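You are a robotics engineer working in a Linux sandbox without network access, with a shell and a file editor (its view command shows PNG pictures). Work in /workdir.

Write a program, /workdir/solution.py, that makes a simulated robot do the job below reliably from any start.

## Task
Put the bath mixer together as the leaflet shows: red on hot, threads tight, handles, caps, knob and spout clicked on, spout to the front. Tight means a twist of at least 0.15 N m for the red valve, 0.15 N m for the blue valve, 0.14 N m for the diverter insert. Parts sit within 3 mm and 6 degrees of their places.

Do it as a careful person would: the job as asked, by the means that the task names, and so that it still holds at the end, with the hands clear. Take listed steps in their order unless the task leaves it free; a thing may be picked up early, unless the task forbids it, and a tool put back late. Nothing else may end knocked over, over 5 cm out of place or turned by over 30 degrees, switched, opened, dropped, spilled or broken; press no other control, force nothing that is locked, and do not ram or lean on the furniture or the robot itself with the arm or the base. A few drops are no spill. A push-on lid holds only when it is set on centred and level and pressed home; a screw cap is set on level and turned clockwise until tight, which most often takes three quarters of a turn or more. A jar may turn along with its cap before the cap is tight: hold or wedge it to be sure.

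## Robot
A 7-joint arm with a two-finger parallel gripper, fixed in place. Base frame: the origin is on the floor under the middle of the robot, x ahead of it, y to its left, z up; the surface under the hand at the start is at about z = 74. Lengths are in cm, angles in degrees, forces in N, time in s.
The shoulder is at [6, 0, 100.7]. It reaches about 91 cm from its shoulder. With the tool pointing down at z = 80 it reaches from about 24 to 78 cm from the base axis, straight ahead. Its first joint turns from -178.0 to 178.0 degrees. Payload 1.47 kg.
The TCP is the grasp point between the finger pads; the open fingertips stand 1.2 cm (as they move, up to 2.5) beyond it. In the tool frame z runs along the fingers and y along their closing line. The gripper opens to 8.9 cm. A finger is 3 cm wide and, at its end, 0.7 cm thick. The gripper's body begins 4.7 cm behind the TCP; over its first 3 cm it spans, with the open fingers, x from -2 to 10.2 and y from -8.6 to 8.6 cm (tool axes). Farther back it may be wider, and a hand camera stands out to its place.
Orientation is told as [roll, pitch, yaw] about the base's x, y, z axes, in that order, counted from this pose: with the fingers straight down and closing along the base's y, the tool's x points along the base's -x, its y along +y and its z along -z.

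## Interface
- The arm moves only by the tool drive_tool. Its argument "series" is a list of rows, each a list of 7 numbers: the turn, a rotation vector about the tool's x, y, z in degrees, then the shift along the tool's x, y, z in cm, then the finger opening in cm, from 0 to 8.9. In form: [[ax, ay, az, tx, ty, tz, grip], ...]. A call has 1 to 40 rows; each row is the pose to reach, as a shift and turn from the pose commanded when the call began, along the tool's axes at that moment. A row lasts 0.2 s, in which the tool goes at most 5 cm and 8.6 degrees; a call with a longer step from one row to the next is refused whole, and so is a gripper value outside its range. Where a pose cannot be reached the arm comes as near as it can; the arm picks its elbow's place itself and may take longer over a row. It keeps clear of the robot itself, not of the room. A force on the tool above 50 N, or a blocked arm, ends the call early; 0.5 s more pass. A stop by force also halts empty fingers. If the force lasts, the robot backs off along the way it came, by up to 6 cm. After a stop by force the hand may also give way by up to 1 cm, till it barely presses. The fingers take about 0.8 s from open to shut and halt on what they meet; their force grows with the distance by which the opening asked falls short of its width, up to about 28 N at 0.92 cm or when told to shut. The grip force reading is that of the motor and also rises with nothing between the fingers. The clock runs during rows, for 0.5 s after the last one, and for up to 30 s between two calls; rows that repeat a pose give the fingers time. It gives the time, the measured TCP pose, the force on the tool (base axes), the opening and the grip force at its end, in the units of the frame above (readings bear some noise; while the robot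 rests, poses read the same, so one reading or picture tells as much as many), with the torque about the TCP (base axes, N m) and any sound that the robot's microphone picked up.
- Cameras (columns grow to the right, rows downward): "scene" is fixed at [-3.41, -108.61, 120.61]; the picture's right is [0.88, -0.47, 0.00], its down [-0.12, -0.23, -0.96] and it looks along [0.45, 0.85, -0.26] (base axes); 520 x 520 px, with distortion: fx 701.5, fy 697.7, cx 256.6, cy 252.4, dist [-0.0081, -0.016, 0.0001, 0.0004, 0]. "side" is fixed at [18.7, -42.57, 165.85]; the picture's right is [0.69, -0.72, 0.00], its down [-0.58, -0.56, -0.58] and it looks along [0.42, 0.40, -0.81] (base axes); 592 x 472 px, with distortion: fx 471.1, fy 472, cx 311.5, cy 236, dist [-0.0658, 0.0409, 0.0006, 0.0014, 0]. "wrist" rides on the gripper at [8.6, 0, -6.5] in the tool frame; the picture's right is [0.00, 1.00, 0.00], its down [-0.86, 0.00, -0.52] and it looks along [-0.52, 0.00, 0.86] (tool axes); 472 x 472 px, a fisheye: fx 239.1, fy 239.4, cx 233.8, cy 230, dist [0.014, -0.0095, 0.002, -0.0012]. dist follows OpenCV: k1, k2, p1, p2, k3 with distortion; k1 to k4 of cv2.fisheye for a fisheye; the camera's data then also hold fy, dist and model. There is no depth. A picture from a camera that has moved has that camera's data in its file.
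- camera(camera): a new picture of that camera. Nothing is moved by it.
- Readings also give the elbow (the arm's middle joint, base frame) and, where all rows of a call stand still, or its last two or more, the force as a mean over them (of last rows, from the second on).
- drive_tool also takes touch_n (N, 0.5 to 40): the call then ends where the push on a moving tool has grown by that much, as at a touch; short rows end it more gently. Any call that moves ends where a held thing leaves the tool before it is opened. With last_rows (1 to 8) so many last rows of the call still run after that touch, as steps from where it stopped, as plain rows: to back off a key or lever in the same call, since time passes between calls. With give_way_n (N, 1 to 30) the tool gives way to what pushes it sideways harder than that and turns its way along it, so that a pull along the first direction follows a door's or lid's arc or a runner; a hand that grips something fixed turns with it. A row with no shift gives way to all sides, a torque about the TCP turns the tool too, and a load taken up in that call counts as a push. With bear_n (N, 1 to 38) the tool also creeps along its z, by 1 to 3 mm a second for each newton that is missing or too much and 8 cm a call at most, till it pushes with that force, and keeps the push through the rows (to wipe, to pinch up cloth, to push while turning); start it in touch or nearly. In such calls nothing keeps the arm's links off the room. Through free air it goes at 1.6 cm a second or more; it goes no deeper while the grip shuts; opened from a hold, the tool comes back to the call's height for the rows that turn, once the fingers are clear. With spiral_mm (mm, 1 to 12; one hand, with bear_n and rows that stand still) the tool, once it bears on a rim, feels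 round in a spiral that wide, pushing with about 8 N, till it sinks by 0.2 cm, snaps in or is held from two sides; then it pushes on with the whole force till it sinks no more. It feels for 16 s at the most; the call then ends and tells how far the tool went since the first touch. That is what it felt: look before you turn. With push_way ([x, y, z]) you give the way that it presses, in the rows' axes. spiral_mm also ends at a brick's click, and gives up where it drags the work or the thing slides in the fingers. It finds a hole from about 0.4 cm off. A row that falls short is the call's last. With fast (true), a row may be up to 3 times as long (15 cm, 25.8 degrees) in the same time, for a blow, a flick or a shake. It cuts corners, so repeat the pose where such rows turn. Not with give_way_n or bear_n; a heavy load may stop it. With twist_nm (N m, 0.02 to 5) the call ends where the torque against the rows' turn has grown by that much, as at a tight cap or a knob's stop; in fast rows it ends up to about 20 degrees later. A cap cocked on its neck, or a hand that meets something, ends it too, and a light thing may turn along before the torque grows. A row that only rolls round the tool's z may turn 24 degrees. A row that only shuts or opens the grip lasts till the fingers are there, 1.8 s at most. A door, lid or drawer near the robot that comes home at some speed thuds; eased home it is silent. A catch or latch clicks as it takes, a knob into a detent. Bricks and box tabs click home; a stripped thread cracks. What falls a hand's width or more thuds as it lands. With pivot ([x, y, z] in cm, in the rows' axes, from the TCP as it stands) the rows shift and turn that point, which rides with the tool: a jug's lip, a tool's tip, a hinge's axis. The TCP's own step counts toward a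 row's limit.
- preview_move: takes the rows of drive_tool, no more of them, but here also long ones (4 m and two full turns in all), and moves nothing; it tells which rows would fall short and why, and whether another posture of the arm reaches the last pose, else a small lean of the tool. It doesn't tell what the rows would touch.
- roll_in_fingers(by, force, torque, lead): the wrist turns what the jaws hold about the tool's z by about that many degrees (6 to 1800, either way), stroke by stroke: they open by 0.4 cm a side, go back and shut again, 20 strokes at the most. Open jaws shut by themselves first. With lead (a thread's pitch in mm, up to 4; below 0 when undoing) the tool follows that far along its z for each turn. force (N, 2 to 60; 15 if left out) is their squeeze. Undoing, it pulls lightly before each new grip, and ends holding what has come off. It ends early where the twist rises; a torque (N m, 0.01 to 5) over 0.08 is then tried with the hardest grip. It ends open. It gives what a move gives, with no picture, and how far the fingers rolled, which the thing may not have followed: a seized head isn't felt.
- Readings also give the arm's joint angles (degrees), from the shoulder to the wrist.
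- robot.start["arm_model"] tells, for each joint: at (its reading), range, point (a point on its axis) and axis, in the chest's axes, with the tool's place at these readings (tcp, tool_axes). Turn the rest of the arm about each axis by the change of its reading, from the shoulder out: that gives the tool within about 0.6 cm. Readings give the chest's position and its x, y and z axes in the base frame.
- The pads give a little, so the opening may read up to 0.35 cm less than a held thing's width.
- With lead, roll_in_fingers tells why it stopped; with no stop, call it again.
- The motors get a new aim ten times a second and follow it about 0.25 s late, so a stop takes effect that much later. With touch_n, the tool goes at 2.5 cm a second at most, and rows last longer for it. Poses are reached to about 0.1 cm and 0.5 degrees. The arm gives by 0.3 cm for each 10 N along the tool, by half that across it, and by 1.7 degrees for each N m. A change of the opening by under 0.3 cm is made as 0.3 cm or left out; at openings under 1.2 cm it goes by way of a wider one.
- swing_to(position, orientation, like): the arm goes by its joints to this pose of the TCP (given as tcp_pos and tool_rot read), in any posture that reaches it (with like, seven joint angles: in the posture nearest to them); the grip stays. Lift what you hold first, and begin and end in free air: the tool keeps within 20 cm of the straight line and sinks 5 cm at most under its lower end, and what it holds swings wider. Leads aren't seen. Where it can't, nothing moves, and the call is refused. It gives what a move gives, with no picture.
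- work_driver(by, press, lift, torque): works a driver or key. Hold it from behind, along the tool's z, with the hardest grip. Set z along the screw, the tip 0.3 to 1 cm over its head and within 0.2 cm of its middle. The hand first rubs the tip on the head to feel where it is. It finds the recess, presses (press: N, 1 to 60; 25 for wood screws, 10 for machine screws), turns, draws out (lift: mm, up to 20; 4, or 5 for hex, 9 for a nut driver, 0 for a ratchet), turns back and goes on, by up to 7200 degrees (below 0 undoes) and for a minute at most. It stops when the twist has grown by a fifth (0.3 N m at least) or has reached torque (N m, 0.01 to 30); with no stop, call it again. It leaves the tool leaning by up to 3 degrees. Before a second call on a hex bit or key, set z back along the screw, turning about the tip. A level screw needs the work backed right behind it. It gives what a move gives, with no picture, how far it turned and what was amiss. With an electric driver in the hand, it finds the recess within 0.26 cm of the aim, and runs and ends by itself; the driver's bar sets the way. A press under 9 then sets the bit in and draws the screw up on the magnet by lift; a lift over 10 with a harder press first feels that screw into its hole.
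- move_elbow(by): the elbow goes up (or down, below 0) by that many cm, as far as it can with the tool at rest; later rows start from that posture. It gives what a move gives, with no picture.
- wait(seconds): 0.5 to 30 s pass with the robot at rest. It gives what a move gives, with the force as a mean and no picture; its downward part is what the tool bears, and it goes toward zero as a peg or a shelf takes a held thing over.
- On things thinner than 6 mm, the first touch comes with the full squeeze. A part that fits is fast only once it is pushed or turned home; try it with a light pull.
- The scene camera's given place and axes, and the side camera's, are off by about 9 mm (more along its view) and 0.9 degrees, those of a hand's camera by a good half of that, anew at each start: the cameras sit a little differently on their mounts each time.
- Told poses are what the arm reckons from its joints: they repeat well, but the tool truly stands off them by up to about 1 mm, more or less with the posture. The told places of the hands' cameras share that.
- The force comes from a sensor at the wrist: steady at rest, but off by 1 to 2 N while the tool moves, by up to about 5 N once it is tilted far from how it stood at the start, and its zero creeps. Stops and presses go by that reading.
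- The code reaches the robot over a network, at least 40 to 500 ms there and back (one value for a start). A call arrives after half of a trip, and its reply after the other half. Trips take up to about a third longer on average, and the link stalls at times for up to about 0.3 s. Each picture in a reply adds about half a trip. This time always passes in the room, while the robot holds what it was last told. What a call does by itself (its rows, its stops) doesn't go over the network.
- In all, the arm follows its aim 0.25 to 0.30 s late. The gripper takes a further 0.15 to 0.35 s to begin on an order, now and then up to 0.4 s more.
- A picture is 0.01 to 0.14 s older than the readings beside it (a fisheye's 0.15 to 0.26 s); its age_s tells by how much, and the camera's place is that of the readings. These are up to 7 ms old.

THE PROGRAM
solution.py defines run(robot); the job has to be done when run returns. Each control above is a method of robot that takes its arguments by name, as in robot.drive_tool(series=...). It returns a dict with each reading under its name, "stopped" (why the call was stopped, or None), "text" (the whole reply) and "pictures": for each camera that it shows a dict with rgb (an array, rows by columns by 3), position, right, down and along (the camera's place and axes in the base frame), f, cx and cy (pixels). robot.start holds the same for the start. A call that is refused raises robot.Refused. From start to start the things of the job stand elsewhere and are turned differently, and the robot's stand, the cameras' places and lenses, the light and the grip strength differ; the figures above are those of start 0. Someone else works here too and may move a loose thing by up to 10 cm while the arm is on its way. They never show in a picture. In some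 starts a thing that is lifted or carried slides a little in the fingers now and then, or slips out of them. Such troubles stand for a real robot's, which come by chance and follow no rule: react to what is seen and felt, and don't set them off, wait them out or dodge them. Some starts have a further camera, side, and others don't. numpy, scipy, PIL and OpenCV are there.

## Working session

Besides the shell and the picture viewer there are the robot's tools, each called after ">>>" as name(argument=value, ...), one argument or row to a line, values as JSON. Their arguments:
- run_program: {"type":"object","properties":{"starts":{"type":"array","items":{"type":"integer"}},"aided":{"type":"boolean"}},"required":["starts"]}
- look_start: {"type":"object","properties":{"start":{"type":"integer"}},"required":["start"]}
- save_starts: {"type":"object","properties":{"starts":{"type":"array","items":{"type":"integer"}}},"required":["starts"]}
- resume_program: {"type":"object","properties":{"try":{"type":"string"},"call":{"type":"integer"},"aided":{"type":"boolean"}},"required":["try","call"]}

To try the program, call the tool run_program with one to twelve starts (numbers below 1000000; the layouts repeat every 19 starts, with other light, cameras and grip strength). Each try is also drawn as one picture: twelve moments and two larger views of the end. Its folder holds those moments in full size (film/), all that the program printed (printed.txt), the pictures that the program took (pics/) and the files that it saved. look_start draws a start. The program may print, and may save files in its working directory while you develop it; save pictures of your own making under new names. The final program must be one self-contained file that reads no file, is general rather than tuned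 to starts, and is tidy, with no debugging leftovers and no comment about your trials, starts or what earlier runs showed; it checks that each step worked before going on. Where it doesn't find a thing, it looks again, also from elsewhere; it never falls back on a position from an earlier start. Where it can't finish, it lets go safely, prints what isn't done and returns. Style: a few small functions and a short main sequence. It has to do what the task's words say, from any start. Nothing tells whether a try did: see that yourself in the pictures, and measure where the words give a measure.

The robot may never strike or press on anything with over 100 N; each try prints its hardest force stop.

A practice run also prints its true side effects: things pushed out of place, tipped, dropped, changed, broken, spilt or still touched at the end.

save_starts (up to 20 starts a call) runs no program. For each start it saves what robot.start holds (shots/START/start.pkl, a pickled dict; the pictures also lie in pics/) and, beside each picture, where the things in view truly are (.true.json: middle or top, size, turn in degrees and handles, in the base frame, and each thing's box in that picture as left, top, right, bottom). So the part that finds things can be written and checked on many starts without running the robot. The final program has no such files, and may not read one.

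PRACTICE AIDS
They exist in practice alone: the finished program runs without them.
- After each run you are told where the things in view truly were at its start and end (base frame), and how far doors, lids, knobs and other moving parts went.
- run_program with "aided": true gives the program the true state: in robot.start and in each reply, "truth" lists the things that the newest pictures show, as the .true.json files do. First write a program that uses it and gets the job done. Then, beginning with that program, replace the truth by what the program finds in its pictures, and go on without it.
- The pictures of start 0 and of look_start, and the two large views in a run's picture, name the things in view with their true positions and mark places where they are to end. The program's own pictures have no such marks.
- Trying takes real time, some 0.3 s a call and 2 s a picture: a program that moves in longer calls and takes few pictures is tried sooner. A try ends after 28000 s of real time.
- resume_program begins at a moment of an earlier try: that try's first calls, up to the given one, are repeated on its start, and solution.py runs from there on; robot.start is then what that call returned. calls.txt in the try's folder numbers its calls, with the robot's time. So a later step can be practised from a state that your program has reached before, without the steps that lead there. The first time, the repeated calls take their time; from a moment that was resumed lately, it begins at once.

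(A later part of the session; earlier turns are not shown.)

```bash
cd /workdir; ls; ls src dev dev/W; wc -l src/*.py; cat src/build.sh
```

```text
dev
lg.sh
pics
runs
shots
show.py
solution.py
src
start0
dev:
W
arm.py
base.py
cal0.py
cov.py
e1.py
e10.py
e11.py
e12.py
e2.py
e3.py
e4.py
e5.py
e6.py
e7.py
e8.py
e9.py
errs.py
ex.py
kin.py
lay.py
look1.py
look2.py
look3.py
m2.py
meas.py
mkW.py
mock.py
ov.py
slides.py
t1.py
t10.py
t11.py
t12.py
t13.py
t2.py
t3.py
t4.py
t5.py
t6.py
t7.py
t8.py
t9.py
truth.py
view.py
x1.py

dev/W:
W0.pkl
W1.pkl
W10.pkl
W11.pkl
W12.pkl
W13.pkl
W14.pkl
W15.pkl
W16.pkl
W17.pkl
W18.pkl
W2.pkl
W3.pkl
W4.pkl
W5.pkl
W6.pkl
W7.pkl
W8.pkl
W9.pkl

src:
build.sh
debug.py
p0_base.py
p1_shapes.py
p2_see.py
p3_find.py
p4_arm.py
p5_plan.py
p6_job.py
   47 src/debug.py
   61 src/p0_base.py
  215 src/p1_shapes.py
  199 src/p2_see.py
  194 src/p3_find.py
  128 src/p4_arm.py
  159 src/p5_plan.py
  333 src/p6_job.py
 1336 total
#!/bin/bash
# dev build: ./build.sh [extra.py ...]
cd /workdir/src
cat p[0-6]*.py debug.py "$@" | sed "s/View(self.robot.camera(camera='wrist')/View(DEBUG.camera(self.robot)/; s/^    if DEBUG: print(len(a)/    if DEBUG: DEBUG.say('calib', len(a)/" > ../solution.py
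python3 -m pyflakes ../solution.py 2>/dev/null | head
```

```bash
cd /workdir/src; cat p0_base.py p1_shapes.py p2_see.py
```

```text
"""Puts the bath mixer together, guided by the wrist camera and the force sensor. Units: cm, degrees, N."""
import itertools
from dataclasses import dataclass

import cv2
import numpy as np
from scipy.ndimage import gaussian_filter, maximum_filter
from scipy.optimize import least_squares
from scipy.spatial import cKDTree
from scipy.spatial.transform import Rotation

TABLE = 74.0
X, Y, Z = np.eye(3)


# ---------------------------------------------------------------- geometry

def unit(vectors):
    return vectors / (np.linalg.norm(vectors, axis=-1, keepdims=True) + 1e-12)


def turn(vector):
    return Rotation.from_rotvec(vector, degrees=True).as_matrix()


def turn_vector(rotation):
    return Rotation.from_matrix(rotation).as_rotvec(degrees=True)


def heading(angle):
    return np.array([np.cos(np.radians(angle)), np.sin(np.radians(angle)), 0.0])


def bearing(vector):
    return float(np.degrees(np.arctan2(vector[1], vector[0])))


def wrap(angle, period=360):
    return (angle + period / 2) % period - period / 2


def frame(position=(0, 0, 0), rotation=np.eye(3)):
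    pose = np.eye(4)
    pose[:3, :3], pose[:3, 3] = rotation, position
    return pose


def spun(angle, axis=Z):
    return frame(rotation=turn(angle * axis))


def shifted(pose, shift):
    return frame(shift) @ pose


def placed(pose, points):
    return points @ pose[:3, :3].T + pose[:3, 3]


def apart(pose, other):
    return float(np.linalg.norm(pose[:3, 3] - other[:3, 3]))


# ---------------------------------------------------------------- shapes

RED, BLUE, BRASS, WOOD, PAPER, CHROME, DARK = range(7)
SCATTER = np.outer(np.arange(1, 40001), [0.7548776662, 0.5698402910]) % 1


def draw_lots(weights, count):
    """Indices spread evenly in proportion to the weights, and how far into its share each one fell."""
    ends = np.cumsum(weights)
    marks = (np.arange(count) + 0.5) / count * ends[-1]
    index = np.searchsorted(ends, marks)
    return index, (ends[index] - marks) / weights[index]


class Shape:
    """A surface of four-sided facets, made of skins: (rings of points, a colour for each band between two rings)."""

    def __init__(self, *skins):
        facets, colours, edges, sides = [], [], [], []
        for rings, bands in skins:
            beside = np.roll(rings, -1, 1)
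            index = sum(map(len, facets)) + np.arange(len(bands) * rings.shape[1]).reshape(len(bands), -1)
            facets.append(np.stack([rings[:-1], beside[:-1], beside[1:], rings[1:]], 2).reshape(-1, 4, 3))
            colours.append(np.repeat(bands, rings.shape[1]))
            edges += [np.stack([rings[:-1], rings[1:]], 2), np.stack([rings[1:-1], beside[1:-1]], 2)]
            sides += [np.stack([index, np.roll(index, 1, 1)], 2), np.stack([index[:-1], index[1:]], 2)]
        self.facets, self.colours = np.concatenate(facets), np.concatenate(colours)
        self.edges = np.concatenate([e.reshape(-1, 2, 3) for e in edges])
        self.sides = np.concatenate([s.reshape(-1, 2) for s in sides])
        spans = np.cross(self.facets[:, 2] - self.facets[:, 0], self.facets[:, 3] - self.facets[:, 1]) / 2
        self.areas, self.normals = np.linalg.norm(spans, axis=1), unit(spans)
        left, right = self.sides.T
        bend = (self.normals[left] * self.normals[right]).sum(1)
        self.sharp = (bend < 0.8) | (self.colours[left] != self.colours[right])
        spots = self.spots(draw_lots(self.areas, min(int(self.areas.sum() * 8), 8000))[0])
        self.cloud = np.vstack([spots, self.edges[:, 0]])
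        self.middle = (self.cloud.min(0) + self.cloud.max(0)) / 2

    def spots(self, index):
        a, b = SCATTER[:len(index)].T
        return np.einsum('kn,nkd->nd', [(1 - a) * (1 - b), a * (1 - b), a * b, (1 - a) * b], self.facets[index])

    def hides(self, points, eye, front):
        """Which points lie behind the facets that front the eye."""
        corners, normals, rays = self.facets[front] - eye, self.normals[front], points - eye
        walls = np.cross(corners, np.roll(corners, -1, 1)).transpose(1, 2, 0)
        return ((rays @ walls <= 1e-9).all(0) & (rays @ normals.T < (corners[:, 0] * normals).sum(1) - 0.08)).any(1)


def lathe(profile, pose=np.eye(4), sides=20):
    """A skin turned from (radius, height, colour of the band that follows), listed from the bottom up."""
    circle = np.array([heading(a) for a in np.arange(sides) * 360 / sides])
    return placed(pose, np.array([r * circle + z * Z for r, z, _ in profile])), [c for _, _, c in profile[:-1]]


def rod(radius, low, high, colour, pose=np.eye(4), sides=20):
    return lathe([(0, low, colour), (radius, low, colour), (radius, high, colour), (0, high, colour)], pose, sides)


def block(low, high, colour, pose=np.eye(4)):
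    rings, bands = rod(2 ** 0.5, -1, 1, colour, spun(45), 4)
    return placed(pose, low + (rings + 1) / 2 * np.subtract(high, low)), bands


def valve(colour):
    return Shape(lathe([(0, 0, colour), (.8, 0, colour), (.8, .35, BRASS), (.83, 1.75, BRASS)]),
                 rod(1.385, 1.75, 3.1, BRASS, spun(30), 6),
                 lathe([(.85, 3.1, colour), (.85, 4, BRASS), (.4, 4.3, BRASS), (.4, 5.8, BRASS), (0, 5.8, BRASS)]))


def handle(colour):
    ball = [(.7 * np.sin(a), 2.3 - .7 * np.cos(a), colour) for a in np.linspace(0, np.pi, 8)]
    arms = [frame(1.75 * Z) @ spun(a) @ spun(90, Y) for a in (45, 135, 225, 315)]
    hub = [(.45, .5, DARK), (.45, 0, CHROME), (1.35, 0, colour), (1.35, .7, CHROME), (1.35, 2.6, CHROME),
           (.74, 2.6, DARK), (.74, 2, DARK)]
    return Shape(lathe(hub), *[lathe(ball, arm, 12) for arm in arms],
                 *[lathe([(.35, 1.35, CHROME), (.35, 1.7, CHROME)], arm, 12) for arm in arms])


def cap(colour):
    return Shape(lathe([(0, 0, CHROME), (.65, 0, CHROME), (.65, .6, CHROME), (1.15, .6, CHROME), (1.15, 1, colour),
                        (1.15, 1.35, colour), (.9, 1.55, colour), (0, 1.6, colour)]))


def insert():
    return Shape(lathe([(0, 0, BRASS), (.65, 0, BRASS), (.65, 1.3, BRASS), (1.25, 1.3, BRASS), (1.25, 2.7, BRASS),
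                        (.3, 2.7, CHROME), (.3, 4.1, CHROME), (0, 4.1, CHROME)]))


def shroud():
    return Shape(lathe([(.9, 1, DARK), (1.7, 0, CHROME), (2.05, 0, CHROME), (2.05, 1.2, CHROME), (1.87, 1.6, CHROME),
                        (1.35, 2.2, CHROME), (.9, 2.2, DARK), (.9, 1.6, DARK)]))


def ring():
    return Shape(lathe([(1.41, .9, CHROME), (1.41, 0, CHROME), (1.95, 0, CHROME), (1.95, 1, CHROME), (1.41, 1, CHROME),
                        (1.41, .9, CHROME)]))


def knob():
    return Shape(lathe([(0, 0, DARK), (1, 0, DARK), (1, .5, CHROME), (1, 1.7, CHROME), (1.2, 1.7, CHROME),
                        (1.2, 2.1, CHROME), (1.05, 2.35, CHROME), (0, 2.4, CHROME)]))


def spout():
    """Its foot stands on the origin and its outlet lies toward -x."""
    bends = [frame((x, 0, 7.5)) @ spun(-a, Y) @ frame(2.5 * X)
             for x, angles in ((-2.5, range(0, 91, 15)), (-6, range(90, 181, 15))) for a in angles]
    foot = [(0, 0, BRASS), (.9, 0, BRASS), (.9, 2, CHROME), (1.65, 2, CHROME), (1.65, 2.4, CHROME), (1, 3, CHROME)]
    outlet = [(1, 1.2, CHROME), (1.15, 1.2, CHROME), (1.15, 2.7, DARK), (0, 2.7, DARK)]
    skins = [lathe(foot)] + [lathe([(1, 0, CHROME)], bend) for bend in bends] + [lathe(outlet, bends[-1])]
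    rings = np.concatenate([skin[0] for skin in skins])
    return Shape((rings, [BRASS] * 2 + [CHROME] * (len(rings) - 4) + [DARK]))


def mixer():
    """The origin lies on the table under the middle boss; the labels face -x."""
    port = [(2.7, 2.2, CHROME), (2.7, 2.6, CHROME), (1.7, 3.4, CHROME), (2.1, 4.2, CHROME), (2.1, 8.75, CHROME),
            (1.28, 8.75, BRASS), (.9, 8.75, DARK), (.9, 8, DARK)]
    boss = [(1.9, 4, CHROME), (1.9, 7.6, CHROME), (1.3, 7.6, CHROME), (1.3, 8.75, CHROME), (1, 8.75, DARK), (1, 8, DARK)]
    post = [(1.5, 4.2, CHROME), (1.5, 8.75, CHROME), (.74, 8.75, DARK), (.74, 8, DARK)]
    return Shape(block((-5, -12, 0), (7, 12, 2.2), WOOD), lathe(port, frame(7.5 * Y)),
                 lathe(port, frame(-7.5 * Y)), lathe(boss), lathe(post, frame(4.6 * X)),
                 lathe([(1.7, -5.6, CHROME), (1.7, 5.6, CHROME)], frame(5.7 * Z) @ spun(90, X)))


def hole(radius, x, top):
    return lathe([(radius + .05, top, WOOD), (radius, top, DARK), (0, top, DARK)], frame(x * X))


@dataclass
class Hold:
    """A place for the fingers: they close along the y axis of its pose."""
    width: float
    pose: np.ndarray
    span: np.ndarray            # half of the stretch that the pads must cover


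@dataclass
class Thing:
    shape: Shape
    colour: int                 # what gives it away from afar
    repeat: int = 0             # the turn about its axis after which it looks the same; 0 if it is round
    tilts: tuple = (0,)         # how it can rest, the usual way first
    holds: tuple = ()           # for putting it on
    grabs: tuple = ()           # good enough for moving it about
    low: float = 0              # the fingers stay this far over its bottom when it goes on
    seat: np.ndarray = None     # where it ends, in the mixer's frame
    entry: float = 0            # how far over the seat it is still free
    start: float = 0            # how far over the seat it comes to rest before it is screwed or pressed home
    joint: str = 'loose'
    rim: float = 0              # the opening at which the fingertips meet its top


def band(width, low, high):
    return Hold(width, frame((low + high) / 2 * Z), (high - low) / 2 * Z)


def ends(length):
    return Hold(length, frame(length / 2 * Z) @ spun(90, X), .3 * X)


def side_parts(name, colour, y):
    balls = [Hold(4.7, frame(1.7 * Z), 1.2 * X)]
    arm = [Hold(6, frame(1.7 * Z) @ spun(45), .3 * X)] + [Hold(1.4, spun(a) @ frame((2.3, 0, 1.75)), .2 * X) for a in (45, 225)]
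    return {f'{name} valve': Thing(valve(colour), BRASS, 0, (90, 0), [band(2.6, 2.6, 2.85)],
                                   [band(.8, 4.7, 5.5), band(1.65, .4, 1.2), ends(5.8)], 1.2, frame((0, y, 7)), 1.75, .8, 'thread'),
            f'{name} handle': Thing(handle(colour), colour, 90, (0, 57.5, 180), balls, arm, .3,
                                    frame((0, y, 11.2)) @ spun(45), 1.6, .12, 'click'),
            f'{name} cap': Thing(cap(colour), colour, 0, (0, 50, 90, 180), [band(2.25, .9, 1.2)], [], .6,
                                 frame((0, y, 13.35)), .45, .1, 'click'),
            f'{name} shroud': Thing(shroud(), CHROME, 0, (0, 90, 130, 180), [band(4.1, .7, 1)], [], .3, frame((0, y, 8.8)), 4,
                                    rim=2.1)}


def tube(pose):
    return [Hold(2, pose @ spun(angle), .7 * Z) for angle in range(0, 360, 15)]


THINGS = {
    'mixer': Thing(mixer(), WOOD, 360, seat=np.eye(4)),
    'leaflet': Thing(Shape(block((0, -21, 0), (.2, 21, 29.7), PAPER, spun(27, Y))), PAPER, 360),
    'valve holder': Thing(Shape(block((-8.5, -2.8, 0), (8.5, 2.8, 2.4), WOOD),
                                *[hole(.9, x, 2.4) for x in (-5.8, 0, 5.8)]), WOOD, 180),
    'spout holder': Thing(Shape(block((-7.2, -3.4, 0), (7.2, 3.4, 3), WOOD), rod(1.1, 3, 5.8, WOOD, frame(-4.6 * X)),
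                                hole(.95, 3.8, 3)),
                          WOOD, 360),
    'spout': Thing(spout(), CHROME, 360, (0,), tube(frame((-3.6, 0, 10)) @ spun(90, Y)), tube(frame(6.2 * Z)), 3.5,
                   frame(7 * Z), 1.75, .1, 'click'),
    **side_parts('red', RED, 7.5), **side_parts('blue', BLUE, -7.5),
    'insert': Thing(insert(), BRASS, 0, (90, 65, 124, 0), [band(2.5, 2.2, 2.45)], [band(.6, 3.2, 3.9), band(1.3, .2, .75), ends(4.1)],
                    .95, frame((4.6, 0, 7.55)), 1.2, .4, 'thread'),
    'ring': Thing(ring(), CHROME, 0, (0, 90), [band(3.9, .55, .75)], [], .2, frame(7.8 * Z), .95, rim=3),
    'knob': Thing(knob(), CHROME, 0, (0, 83, 180), [band(2.35, 1.75, 2.05)], [], .5, frame((4.6, 0, 10.4)), 1.25, .12, 'click'),
}
SHAPES = {name: thing.shape for name, thing in THINGS.items()}


def finger_reach(opening):
    """How far the fingertips stand beyond the TCP."""
    return np.sqrt(5.5 ** 2 - (opening - 1.8) ** 2 / 4) - 3.0


def hand_boxes(opening):
    """The gripper, its camera and the wrist as (low corner, high corner) in tool axes."""
    tip, side = finger_reach(opening), opening / 2
    finger = [((-1.5, side, tip - 1.3), (1.5, side + .7, tip)), ((-1.5, side, tip - 5), (1.5, side + 1.4, tip - 1.3)),
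              ((-1.5, side - 1, tip - 6.5), (1.5, side + 2.8, tip - 4.5)),
              ((-1.5, 0, tip - 10), (1.5, side + 4.9, tip - 6.2))]
    fingers = [box for low, high in finger for box in ((low, high), ((low[0], -high[1], low[2]), (high[0], -low[1], high[2])))]
    body = [((-2.4, -5.1, -7), (2.4, 5.1, -4.7)), ((-3.8, -5.1, -14.5), (3.8, 5.1, -7)), ((-5.9, -3, -12.5), (0, 3, -8)),
            ((3.8, -2, -14), (11.2, 2, -5)), ((-4, -4, -21), (4, 4, -14.5)), ((-7, -7, -34), (7, 7, -21))]
    return np.array(fingers + body)


# ---------------------------------------------------------------- pictures

EXPECTED = np.eye(7, 6)
EXPECTED[[RED, BLUE], [BLUE, RED]] = -2


def ramp(values, low, high):
    return np.clip((values - low) / (high - low), 0, 1)


def blur(image, sigma):
    return cv2.GaussianBlur(image, (0, 0), sigma)


def colour_layers(image):
    """How well each pixel fits each colour; the table has been scaled to (1, 1, 1)."""
    hue, saturation, value = cv2.split(cv2.cvtColor(image, cv2.COLOR_RGB2HSV))
    saturation = saturation * value / (value + 0.1)
    grey, around = ramp(saturation, .4, .25), cv2.morphologyEx(blur(value, 1), cv2.MORPH_OPEN, np.ones((45, 45)))

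    def near(middle, width):
        return ramp(abs(wrap(hue - middle)), width + 8, width)

    return [near(0, 12) * ramp(saturation, .25, .45), near(220, 25) * ramp(saturation, .25, .45),
            near(42, 14) * ramp(saturation, .5, .7), near(34, 12) * ramp(saturation, .25, .4),
            ramp(value, 1.4, 1.8) * grey, ramp(value / (around + 0.1), 1.2, 1.8) * grey]


def edge_layers(image):
    """The direction of the edge at each pixel, as a vector of twice its angle whose length saturates."""
    image = blur(np.log(image + 0.3), 0.6)
    du, dv = (cv2.Sobel(image, -1, *order, scale=1 / 8) for order in ((1, 0), (0, 1)))
    energy = (du * du + dv * dv).sum(2)
    damping = np.sqrt(energy + 1e-6) * (np.sqrt(blur(energy, 2)) + 0.05) * 1.3
    return [(dv * dv - du * du).sum(2) / damping, -2 * (du * dv).sum(2) / damping]


class View:
    """A wrist picture with its camera, turned into layers of evidence for colours and edges."""

    def __init__(self, picture, tool, opening):
        self.picture, self.tool, self.opening = picture, tool, opening
        self.told = frame(picture['position'], np.array([picture[k] for k in ('right', 'down', 'along')]).T)
        self.pose = self.told
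        self.scale = np.array([picture['f'], picture['fy']], np.float32)
        self.centre = np.array([picture['cx'], picture['cy']], np.float32)

    def stretch(self, angle):
        square = angle * angle
        k = [float(k) for k in self.picture['dist']]
        return 1 + square * (k[0] + square * (k[1] + square * (k[2] + square * k[3])))

    def pixels(self, points):
        local = ((points - self.pose[:3, 3]) @ self.pose[:3, :3]).astype(np.float32)
        radius = np.hypot(local[..., 0], local[..., 1]) + np.float32(1e-9)
        angle = np.arctan2(radius, local[..., 2])
        return local[..., :2] * (angle * self.stretch(angle) / radius)[..., None] * self.scale + self.centre

    def rays(self, pixels):
        """Directions in the camera's own axes."""
        flat = (pixels - self.centre) / self.scale
        angle = bent = np.linalg.norm(flat, axis=-1, keepdims=True)
        for _ in range(5):
            angle = bent / self.stretch(angle)
        return np.concatenate([unit(flat) * np.sin(angle), np.cos(angle)], -1)

    def develop(self, mount):
        """Applies the camera's true mounting and works out the layers."""
        self.pose = self.told @ mount
        rgb = self.picture['rgb'].astype(np.float32)
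        rays = self.rays(np.dstack(np.indices(rgb.shape[:2])[::-1])[2::4, 2::4] - 0.5)
        self.clear = self.hand_depth(rays)
        down = -(rays @ self.pose[2, :3])
        table = rgb[2::4, 2::4][(self.clear > 99) & (down > min(.7, down.max() - .2))]
        table = table[np.ptp(table, axis=1) < 0.25 * table.max(1)]
        image = rgb / np.median(table[table.sum(1) <= np.percentile(table.sum(1), 70)], axis=0) / 1.05
        self.sharp = cv2.merge(colour_layers(image) + edge_layers(image))
        self.soft = blur(self.sharp, 2)
        self.depth = self.clear
        return self

    def hand_depth(self, rays):
        """For every fourth pixel, how far the camera sees before its own hand or the lens's rim is in the way."""
        inside = np.linalg.inv(self.tool) @ self.pose
        crossings = (hand_boxes(self.opening)[:9, :, None, None] - inside[:3, 3]) / (rays @ inside[:3, :3].T + 1e-9)
        enter, leave = crossings.min(1).max(-1), crossings.max(1).min(-1)
        depth = np.where((enter < leave) & (enter > 0), enter, 999).min(0) * (rays[..., 2] > 0.52)
        return cv2.erode(depth.astype(np.float32), np.ones((3, 3)))

    def cells(self, points):
        cell = np.floor((self.pixels(points) + 0.5) / 4).astype(int)
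        inside = ((cell >= 0) & (cell < self.clear.shape[::-1])).all(-1)
        return cell[..., 1] * inside, cell[..., 0] * inside

    def distance(self, points):
        return np.linalg.norm(points - self.pose[:3, 3], axis=-1)

    def shade(self, cloud):
        """Notes what the given points hide."""
        depth = np.full_like(self.clear, 999)
        np.minimum.at(depth, self.cells(cloud), self.distance(cloud) + 1.5)
        self.depth = np.minimum(self.clear, cv2.morphologyEx(depth, cv2.MORPH_OPEN, np.ones((3, 3))))

    def sees(self, points):
        return self.distance(points) < self.depth[self.cells(points)]

    def sample(self, layers, points):
        return cv2.remap(layers, self.pixels(points), None, cv2.INTER_LINEAR)


def calibrate(views):
    """How the camera sits on its mount: the correction under which rays to matched features meet."""
    sift = cv2.SIFT_create(contrastThreshold=0.01)
    features = [sift.detectAndCompute(cv2.cvtColor(v.picture['rgb'], cv2.COLOR_RGB2GRAY), None) for v in views]
    spots = [cv2.KeyPoint_convert(keys) - 0.25 for keys, _ in features]
    pairs = []
    for i, j in itertools.combinations(range(len(views)), 2):
        for best, second in cv2.BFMatcher().knnMatch(features[i][1], features[j][1], k=2):
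            a, b = spots[i][best.queryIdx], spots[j][best.trainIdx]
            if best.distance < 0.7 * second.distance and np.linalg.norm(a - b) > 5:
                pairs.append((i, j, a, b))
    first, second, a, b = map(np.array, zip(*pairs))
    a, b, told = views[0].rays(a), views[0].rays(b), np.array([v.told for v in views])

    def misses(x):
        poses = told @ frame(x[:3], turn(x[3:]))
        one, two = np.einsum('nij,nj->ni', poses[first, :3, :3], a), np.einsum('nij,nj->ni', poses[second, :3, :3], b)
        base = unit(poses[second, :3, 3] - poses[first, :3, 3])
        across = np.cross(base, one), np.cross(base, two)
        return (across[0] * two).sum(1) / np.linalg.norm(np.hstack(across), axis=1) * views[0].scale[0]

    x = np.zeros(6)
    for scale in (5, 2, 1, .3):
        x = least_squares(misses, x, loss='cauchy', f_scale=scale).x
    if DEBUG: print(len(a), (abs(misses(x)) < .5).sum(), x.round(2))
    return frame(x[:3], turn(x[3:]))


def template(view, shape, pose, count):
    """Points of the shape that the view should show, and for each the weight of every layer."""
    eye = placed(np.linalg.inv(pose), view.pose[:3, 3])
    sight = unit(eye - shape.facets.mean(1))
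    facing = (sight * shape.normals).sum(1)
    mirrored = (2 * facing[:, None] * shape.normals - sight) @ pose[2, :3]
    shows = (facing > 0) & (shape.colours != DARK) & ((shape.colours != CHROME) | (mirrored > 0))
    left, right = facing[shape.sides.T] > 0
    drawn = ((left != right) | (left & shape.sharp)) * (0.25 + shows[shape.sides].any(1))
    start, along = shape.edges[:, 0], shape.edges[:, 1] - shape.edges[:, 0]
    edge, share = draw_lots(drawn * np.linalg.norm(np.cross(along, unit(start - eye)), axis=1), 2 * count)
    on_edges = start[edge] + share[:, None] * along[edge]
    step = view.pixels(placed(pose, on_edges + 0.1 * unit(along[edge]))) - view.pixels(placed(pose, on_edges))
    angle = 2 * np.arctan2(step[:, 1], step[:, 0])
    facet, _ = draw_lots(np.maximum(facing, 0) * (shows + 1e-3) * (1 + (shape.colours <= BLUE)) * shape.areas, count)
    points, weights = np.vstack([on_edges, shape.spots(facet)]), np.zeros((3 * count, 8), np.float32)
    bare = ~shape.hides(points, eye, facing > 0)
    weights[:-count, 6:] = np.stack([np.cos(angle), np.sin(angle)], 1) / (1 + bare[:-count].sum())
    weights[-count:, :6] = EXPECTED[shape.colours[facet]] * 0.5 / (1 + bare[-count:].sum())
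    seen = bare & view.sees(placed(pose, points))
    return points[seen], weights[seen], seen.sum() / (1 + bare.sum())


def scorer(views, shape, pose, count):
    """A function that rates poses near the given one, from about 0 (nothing there) to about 1 (a perfect match)."""
    middle = placed(pose, shape.middle)
    near = sorted(views, key=lambda v: v.distance(middle) + 99 * (not v.sees(middle + Z)))[:5]
    parts = [(v, min(1, 25 / v.distance(middle)) ** 2, *template(v, shape, pose, count)) for v in near]
    total = 0.2 + sum(worth * share for _, worth, _, _, share in parts)

    def rate(poses, soft=False):
        score = np.zeros(len(poses))
        for view, worth, points, weights, share in parts:
            if share:
                spots = points @ poses[:, :3, :3].transpose(0, 2, 1) + poses[:, None, :3, 3]
                values = view.sample(view.soft if soft else view.sharp, spots)
                score += worth * values.reshape(len(poses), -1) @ weights.ravel()
        return score / total
    return rate


def nudged(pose, axes, steps):
    """The pose shifted along and turned about the axes by each row of (x, y, z, turn vector)."""
    moves = np.tile(np.eye(4), (len(steps), 1, 1))
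    moves[:, :3, :3], moves[:, :3, 3] = turn(steps[:, 3:]), steps[:, :3]
    return axes @ moves @ np.linalg.inv(axes) @ pose


def fit(views, shape, pose, freedom, rough=False, axes=None):
    """Improves a pose within about the freedom (x, y, z, turn vector). Returns its score and the pose."""
    rate = scorer(views, shape, pose, 25 if rough else 80)
    axes = frame(placed(pose, shape.middle)) if axes is None else axes
    chance, free = np.random.default_rng(0), np.count_nonzero(freedom)
    best = np.zeros((1, 6))
    for spread in np.geomspace(1, 0.2 if rough else 0.06, free + (0 if rough else 4)):
        steps = np.vstack([best, np.resize(best, (25 * free, 6)) + spread * chance.normal(0, freedom, (25 * free, 6))])
        scores = rate(nudged(pose, axes, steps), rough)
        best = steps[np.argsort(-scores)[:4]]
    return scores.max(), nudged(pose, axes, best)[0]
```

```bash
cd /workdir/src; cat p3_find.py p4_arm.py
```

```text
# ---------------------------------------------------------------- finding things

SPACE = np.stack(np.meshgrid(np.arange(23, 95, .5), np.arange(-66, 66, .5), np.arange(.5, 13, .5) + TABLE, indexing='ij'), -1)
FLOOR = SPACE[:, :, 0] - .5 * Z
HOLDER_SEAT = frame((3.8, 0, 1))
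LOOSE = np.array([.4, .4, .4, 7, 7, 7])


def cloud_of(known):
    return np.vstack([np.zeros((0, 3))] + [placed(pose, SHAPES[name].cloud) for name, pose in known.items()])


def cell_of(points):
    return np.clip(np.round((points - SPACE[0, 0, 0]) * 2).astype(int), 0, np.array(SPACE.shape[:3]) - 1)


def agreement(views, colour, points):
    """How well the views agree on a colour (for chrome: on edges and lights) at the points."""
    total, worth, flat = 0, 0.1, points.reshape(len(points), -1, 3)
    for view in views:
        layer = view.soft[..., colour]
        if colour == CHROME:
            layer = blur(np.hypot(view.sharp[..., 6], view.sharp[..., 7]), 1) * (1 - view.soft[..., WOOD]) + layer / 3
        weight = view.sees(flat) * np.minimum(1, 25 / view.distance(flat)) ** 3
        total, worth = total + weight * np.sqrt(abs(view.sample(np.ascontiguousarray(layer), flat))), worth + weight
    return ((total / worth) ** 2).reshape(points.shape[:-1])


def peaks(strength, count):
    index = np.flatnonzero((strength == maximum_filter(strength, 7)) & (strength > 0.01))
    return np.unravel_index(index[np.argsort(-strength.ravel()[index])[:count]], strength.shape)


def hints(views, colour, height, radius, count, cloud):
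    """Free places on the table over which something of the colour shows."""
    free = np.ones(FLOOR.shape[:2], np.uint8)
    free[tuple(cell_of(cloud[cloud[:, 2] < TABLE + 3.5]).T[:2])] = 0
    return FLOOR[peaks(blur(agreement(views, colour, FLOOR + height * Z) * cv2.erode(free, np.ones((3, 3))), radius * 2), count)]


def resting(shape, spot, rotation):
    """The pose of a shape that is turned so and rests on the spot."""
    middle, lowest = placed(rotation, shape.middle), placed(rotation, shape.cloud)[:, 2].min()
    return shifted(rotation, spot - [middle[0], middle[1], lowest])


def rest_poses(thing, spot, tilts):
    """The ways in which a thing can rest on the spot at these tilts."""
    step = 12 if thing.colour == WOOD else 30
    return [resting(thing.shape, spot, spun(yaw) @ spun(tilt, Y))
            for tilt in tilts for yaw in range(0, 360 if tilt % 180 else max(thing.repeat, 1), step)]


def best_of(fits, count):
    """The best (score, pose) pairs, leaving out near copies."""
    kept = []
    for score, pose in sorted(fits, key=lambda found: -found[0]):
        if len(kept) < count and not any(apart(pose, other) < 0.8 and pose[:3, 2] @ other[:3, 2] > .9 for _, other in kept):
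            kept.append((score, pose))
    return kept


def search(views, shape, starts, reach, freedom):
    """The best fits within reach of the given poses; a freedom in z lets them leave their level."""
    grid, freedom = np.arange(-reach, reach + 0.1, max(0.4, reach / 20)), np.array(freedom)
    steps, fits = np.array([(x, y, z, 0, 0, 0) for x in grid for y in grid for z in (grid if freedom[2] else [0])]), []
    for start in starts:
        poses = nudged(start, np.eye(4), steps)
        scores = scorer(views, shape, start, 25)(poses, soft=True)
        fits.append((scores.max(), poses[scores.argmax()]))
    fits = [fit(views, shape, pose, freedom, rough=True) for _, pose in best_of(fits, 20 if freedom[2] else 10)]
    return [fit(views, shape, pose, freedom / 2.5) for _, pose in best_of(fits, 8 if freedom[2] else 5)]


def likeliest(shape, fits, cloud):
    """The best (score, pose), given that things neither sink into the table nor into each other."""
    tree, rated = cKDTree(cloud), []
    for score, pose in fits:
        points = placed(pose, shape.cloud[::7])
        upper = points[points[:, 2] > points[:, 2].min() + .45]
        inside = tree.query(upper, distance_upper_bound=.4)[0] < .4
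        rated.append((score - inside.mean() - np.mean(points[:, 2] < TABLE - .3), pose))
    return max(rated, key=lambda found: found[0], default=(0, None))


def other_rests(views, thing, pose, tilts, cloud, doubt=0):
    """Fits at these tilts on whatever lies under the pose, their scores lessened by the doubt."""
    x, y, z = placed(pose, thing.shape.middle)
    ground = cloud[(np.linalg.norm(cloud[:, :2] - [x, y], axis=1) < .5) & (cloud[:, 2] < z), 2].max(initial=TABLE)
    fits = search(views, thing.shape, rest_poses(thing, np.array([x, y, ground]), tilts), .8, [.4, .4, 0, 0, 0, 8])
    return [(score - doubt, pose) for score, pose in fits]


def find(views, name, known):
    """Looks for a thing that rests on the table or in its holder, among those already known. Returns (score, pose)."""
    thing, shape, cloud = THINGS[name], SHAPES[name], cloud_of(known)
    if name == 'mixer':
        starts = [resting(shape, spot, spun(yaw)) for spot in hints(views, WOOD, 2.2, 4, 3, cloud) for yaw in (-6, 0, 6)]
        found = search(views, shape, starts, 10, [.5, .5, 0, 0, 0, 3])
    elif name == 'leaflet':
        starts = [frame((82, 0, TABLE)) @ spun(yaw) for yaw in range(-25, 26, 5)]
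        found = search(views, shape, starts, 20, [.5, .5, 0, 0, 0, 3])
    elif name == 'spout':
        starts = [known[holder] @ spun(yaw) @ HOLDER_SEAT for holder in {'spout holder'} & set(known) for yaw in (0, 180)]
        found = search(views, shape, starts, .4, [.5, .5, 0, 0, 0, 3])
    else:
        size = np.ptp(shape.cloud, axis=0)
        spots = hints(views, thing.colour, 1.2 if thing.tilts[0] else size[2] * .7, min(size[:2]) / 3,
                      10 if thing.colour == CHROME else 5, cloud)
        starts = [pose for spot in spots for pose in rest_poses(thing, spot, thing.tilts[:1])]
        found = search(views, shape, starts, 4 if thing.colour == WOOD else 1.6, [.5, .5, 0, 0, 0, 8 * (len(starts) > len(spots))])
        if found and thing.tilts[1:]:
            found += other_rests(views, thing, likeliest(shape, found, cloud)[1], thing.tilts[1:], cloud, 0.05)
    return likeliest(shape, found, cloud)


def presence(views, colour, known, box):
    """For the cells in a box of the space, how much speaks for something new of the colour; low cells are likelier."""
    volume, taken = np.zeros(SPACE.shape[:3]), np.zeros(SPACE.shape[:3])
    volume[box] = agreement(views, colour, SPACE[box])
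    taken[tuple(cell_of(cloud_of(known)).T)] = 1
    return volume * (1 - maximum_filter(taken, (5, 5, 1))) * (1 - (SPACE[..., 2] - TABLE) / 30)


def orientations(repeat):
    tilts, yaws = np.degrees(np.arccos(np.linspace(1, -1, 160))), np.arange(160) * 137.5
    return np.array([spun(yaw) @ spun(tilt, Y) @ spun(spin) for tilt, yaw in zip(tilts, yaws) for spin in range(0, repeat or 1, 18)])


def hunt(views, name, volume, spot):
    """The best fits for a thing near the spot, however it is turned."""
    thing, shape = THINGS[name], SHAPES[name]
    facets, _ = draw_lots(shape.areas * (shape.colours == thing.colour), 40)
    marks = shape.spots(facets) - 0.5 * shape.normals[facets]
    anchor = marks[np.argmin(np.linalg.norm(marks - shape.middle, axis=1))]
    near = np.linalg.norm(SPACE - spot, axis=-1) < np.ptp(shape.cloud, axis=0).max() / 2 + 1
    anchors, starts = SPACE[near][np.argsort(-volume[near])[:900:3]], []
    for rotation in orientations(thing.repeat):
        points = anchors[:, None] + placed(rotation, marks - anchor)
        scores = (volume[tuple(cell_of(points).T)].T * (points[..., 2] > TABLE)).mean(1)
        starts.append((scores.max(), shifted(rotation, anchors[scores.argmax()] - placed(rotation, anchor))))
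    return search(views, shape, [pose for _, pose in sorted(starts, key=lambda s: -s[0])[:200]], 0.8, LOOSE)


def suspects(views, name, known):
    """Where a thing that is not in its usual pose may be: the best (score, pose) pairs."""
    volume = presence(views, THINGS[name].colour, known, np.s_[:])
    spots = SPACE[peaks(gaussian_filter(volume, 2), 6 if THINGS[name].colour == CHROME else 3)]
    fits = [likeliest(SHAPES[name], hunt(views, name, volume, spot), cloud_of(known)) for spot in spots]
    return best_of([found for found in fits if found[0] > 0.1], 3)


def examine(views, name, pose, known, fixtures):
    """The best (score, pose) near a pose, from close views. Resting, or sitting in a fixture, wins if about as good."""
    thing, shape, cloud, middle = THINGS[name], SHAPES[name], cloud_of(known), placed(pose, SHAPES[name].middle)
    volume = presence(views, thing.colour, known, tuple(map(slice, cell_of(middle - 13), cell_of(middle + 13))))
    score, free = likeliest(shape, hunt(views, name, volume, middle) + [fit(views, shape, pose, LOOSE / 2)], cloud)
    fits = [(score - 0.06, fit(views, shape, free, LOOSE / 5)[1])]
    if name != 'spout':
        fits.append(likeliest(shape, other_rests(views, thing, free, thing.tilts, cloud), cloud))
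    fits += [fit(views, shape, fixture, [.1, .1, .15, 0, 0, 8]) for fixture in fixtures if apart(fixture, pose) < 2]
    if DEBUG: [DEBUG.found(name, *f, tag='  option') for f in fits]
    return max(fits, key=lambda found: found[0])


def hot_side(views, mixer):
    """1 if the red label is on the mixer's +y side and the blue one on the other, else -1."""
    face = np.array([[(-5, y, z) for y in np.arange(-11, 11.1, .25)] for z in np.arange(.6, 1.7, .25)])
    facing = [view for view in views if placed(np.linalg.inv(mixer), view.pose[:3, 3])[0] < -8]
    red, blue = (agreement(facing, colour, placed(mixer, face)) for colour in (RED, BLUE))
    if DEBUG: DEBUG.say('hot', len(facing), [round(float(c[face[..., 1] * s > 0].mean()), 3) for c in (red, blue) for s in (1, -1)])
    return 1 if ((red - blue) * np.sign(face[..., 1])).sum() >= 0 else -1


def find_all(views, known, before, names=THINGS):
    """Adds to the known things those that are still where they were before, then all others that the views show."""
    known = dict(known)
    for name, pose in before.items():
        if name not in known and fit(views, SHAPES[name], pose, [.1, .1, 0, 0, 0, 0])[0] > 0.4:
            known[name] = pose
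    for name in names:
        if name not in known:
            score, pose = find(views, name, known)
            if name == 'spout' and score < 0.5:
                score, pose = max([(score, pose), *suspects(views, name, known)], key=lambda found: found[0])
            if DEBUG: DEBUG.found(name, score, pose)
            if score > 0.25:
                known[name] = pose
        if name in ('mixer', 'spout'):
            for view in views:
                view.shade(cloud_of(known))
    return known


# ---------------------------------------------------------------- the arm

LEVEL = np.diag([-1.0, 1.0, -1.0])
GIVE = 0.03                     # of the arm along the tool, for each newton
CAMERA, SIGHT = np.array([8.6, 0, -6.5]), np.array([-.52, 0, .86])


def pointing(yaw, lean=0):
    """A tool that points down with its camera toward the yaw, the fingers leaning toward the camera's side."""
    return spun(yaw) @ spun(-lean, Y) @ spun(180, X)


def outward(position):
    return bearing(position - 6 * X)


class Setback(Exception):
    """A step did not work."""


class Arm:
    def __init__(self, robot):
        self.robot, self.model = robot, robot.start['arm_model']
        self.chest = frame(robot.start['chest position'], np.array(robot.start['chest axes']).T)
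        self.asked, self.held, self.snaps = 8.9, 0, 0
        self.note(robot.start)

    def note(self, reply):
        rotation = Rotation.from_euler('xyz', reply['tool_rot'], degrees=True).as_matrix() @ LEVEL
        self.pose, self.joints = frame(reply['tcp_pos'], rotation), np.array(reply['joint angles'])
        self.opening, self.force, self.stopped = reply['opening'], reply['ft_force'], reply['stopped'] or ''
        self.snaps += 'snap' in str(reply.get('heard'))
        if DEBUG: DEBUG.note(reply)
        if self.held and (self.opening < self.held - 0.45 or 'left the tool' in self.stopped):
            self.held = 0
            raise Setback('it slipped out of the fingers')
        return reply

    def forward(self, joints):
        """The tool's pose at these joint angles, with a point and the direction of each joint's axis."""
        pose, points, axes = self.chest, [], []
        turns = turn(np.array(self.model['axis']) * (joints - self.model['at'])[:, None])
        for point, axis, rotation in zip(np.array(self.model['point']), self.model['axis'], turns):
            points.append(placed(pose, point))
            axes.append(pose[:3, :3] @ axis)
            pose = pose @ frame(point - rotation @ point, rotation)
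        return pose @ frame(self.model['tcp'], np.array(self.model['tool_axes']).T), np.array(points), np.array(axes)

    def solve(self, goal, joints):
        """Joint angles near the given ones that reach the goal without swivelling the elbow, or None."""
        for _ in range(20):
            pose, points, axes = self.forward(joints)
            error = np.r_[(goal - pose)[:3, 3] / 30, np.radians(turn_vector(goal[:3, :3] @ pose[:3, :3].T))]
            if np.linalg.norm(error) < 2e-3:
                return joints if joints[3] > 35 else None
            slopes = np.vstack([np.cross(axes, pose[:3, 3] - points).T / 30, axes.T]) * [1, 1, 0, 1, 1, 1, 1]
            change = slopes.T @ np.linalg.solve(slopes @ slopes.T + 1e-3 * np.eye(6), error)
            joints = joints + np.clip(np.degrees(change), -20, 20)
        return None

    def posture(self, goal, spare=3):
        """Joint angles that reach the goal with the elbow up, the wrist unflipped and degrees to spare, or None."""
        swivel, (low, high) = outward(placed(goal, -25 * Z)), np.array(self.model['range']).T
        for bend in (60, -60):
            joints = self.solve(goal, np.array([swivel, 20, 0, 110, 0, bend, wrap(swivel - bearing(goal[:3, 1]) - 90)]))
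            if joints is not None:
                joints[6] = wrap(joints[6])
                if np.r_[joints - low, high - joints, 123 - abs(joints[4]), joints[3] - 32].min() > spare:
                    return joints
        return None

    def swing(self, goal, joints):
        """Goes by the joints, in stages short enough to keep to the way that was checked."""
        count = int(1 + np.max(abs(joints - self.joints) / [90, 60, 90, 60, 70, 70, 200]))
        for stage, angles in enumerate(np.linspace(self.joints, joints, count + 1)[1:], 1):
            pose = goal if stage == count else self.forward(angles)[0]
            told = Rotation.from_matrix(pose[:3, :3] @ LEVEL).as_euler('xyz', degrees=True)
            try:
                self.note(self.robot.swing_to(position=pose[:3, 3].tolist(), orientation=told.tolist(), like=angles.tolist()))
            except self.robot.Refused:
                count_rows = int(min(37, 3 + abs(angles - self.joints).sum() / 8))
                way = [self.forward(between)[0] for between in np.linspace(self.joints, angles, count_rows)[1:-1]]
                self.drive([self.step_to(between) for between in [*way, pose, pose]])
            if apart(self.pose, pose) > 1:
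                raise Setback('the arm was stopped on its way')

    def step_to(self, goal):
        change = np.linalg.inv(self.pose) @ goal
        return np.r_[turn_vector(change[:3, :3]), change[:3, 3]]

    def drive(self, rows, **options):
        return self.note(self.robot.drive_tool(series=[[*map(float, row), self.asked] for row in rows], **options))

    def go(self, goal, step=3.0, **options):
        """Moves in a straight line. Tells whether the tool got there."""
        move = self.step_to(goal)
        count = int(min(39, 1 + max(np.linalg.norm(move[:3]) / 8, np.linalg.norm(move[3:]) / step)))
        self.drive(np.minimum(np.arange(1, count + 2) / count, 1)[:, None] * move, **options)
        return apart(self.pose, goal) < 0.2

    def rise(self, height):
        self.go(shifted(self.pose, height * Z), step=1.5)

    def feel(self, goal, force=4, step=0.5):
        """Moves gently until it gets there (True) or has been stopped twice at the same place (False)."""
        for _ in range(5):
            before = self.pose
            if self.go(goal, step, touch_n=force):
                return True
            if apart(self.pose, before) < 0.12:
                break
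        return False

    def bear_down(self, force):
        """Presses the downward tool on what it touches until that pushes back with about the force."""
        depth = (force - self.force[2]) * GIVE
        self.drive([(0, 0, 0, 0, 0, min(depth, z)) for z in np.arange(.1, depth + .4, .1)] or np.zeros((1, 6)))

    def jaws(self, opening):
        self.asked, self.held = float(np.clip(opening, 0, 8.9)), 0
        self.drive(np.zeros((2, 6)))

    def view(self):
        view = View(self.robot.camera(camera='wrist')['pictures']['wrist'], self.pose, self.opening)
        if DEBUG: DEBUG.view(view)
        return view
```

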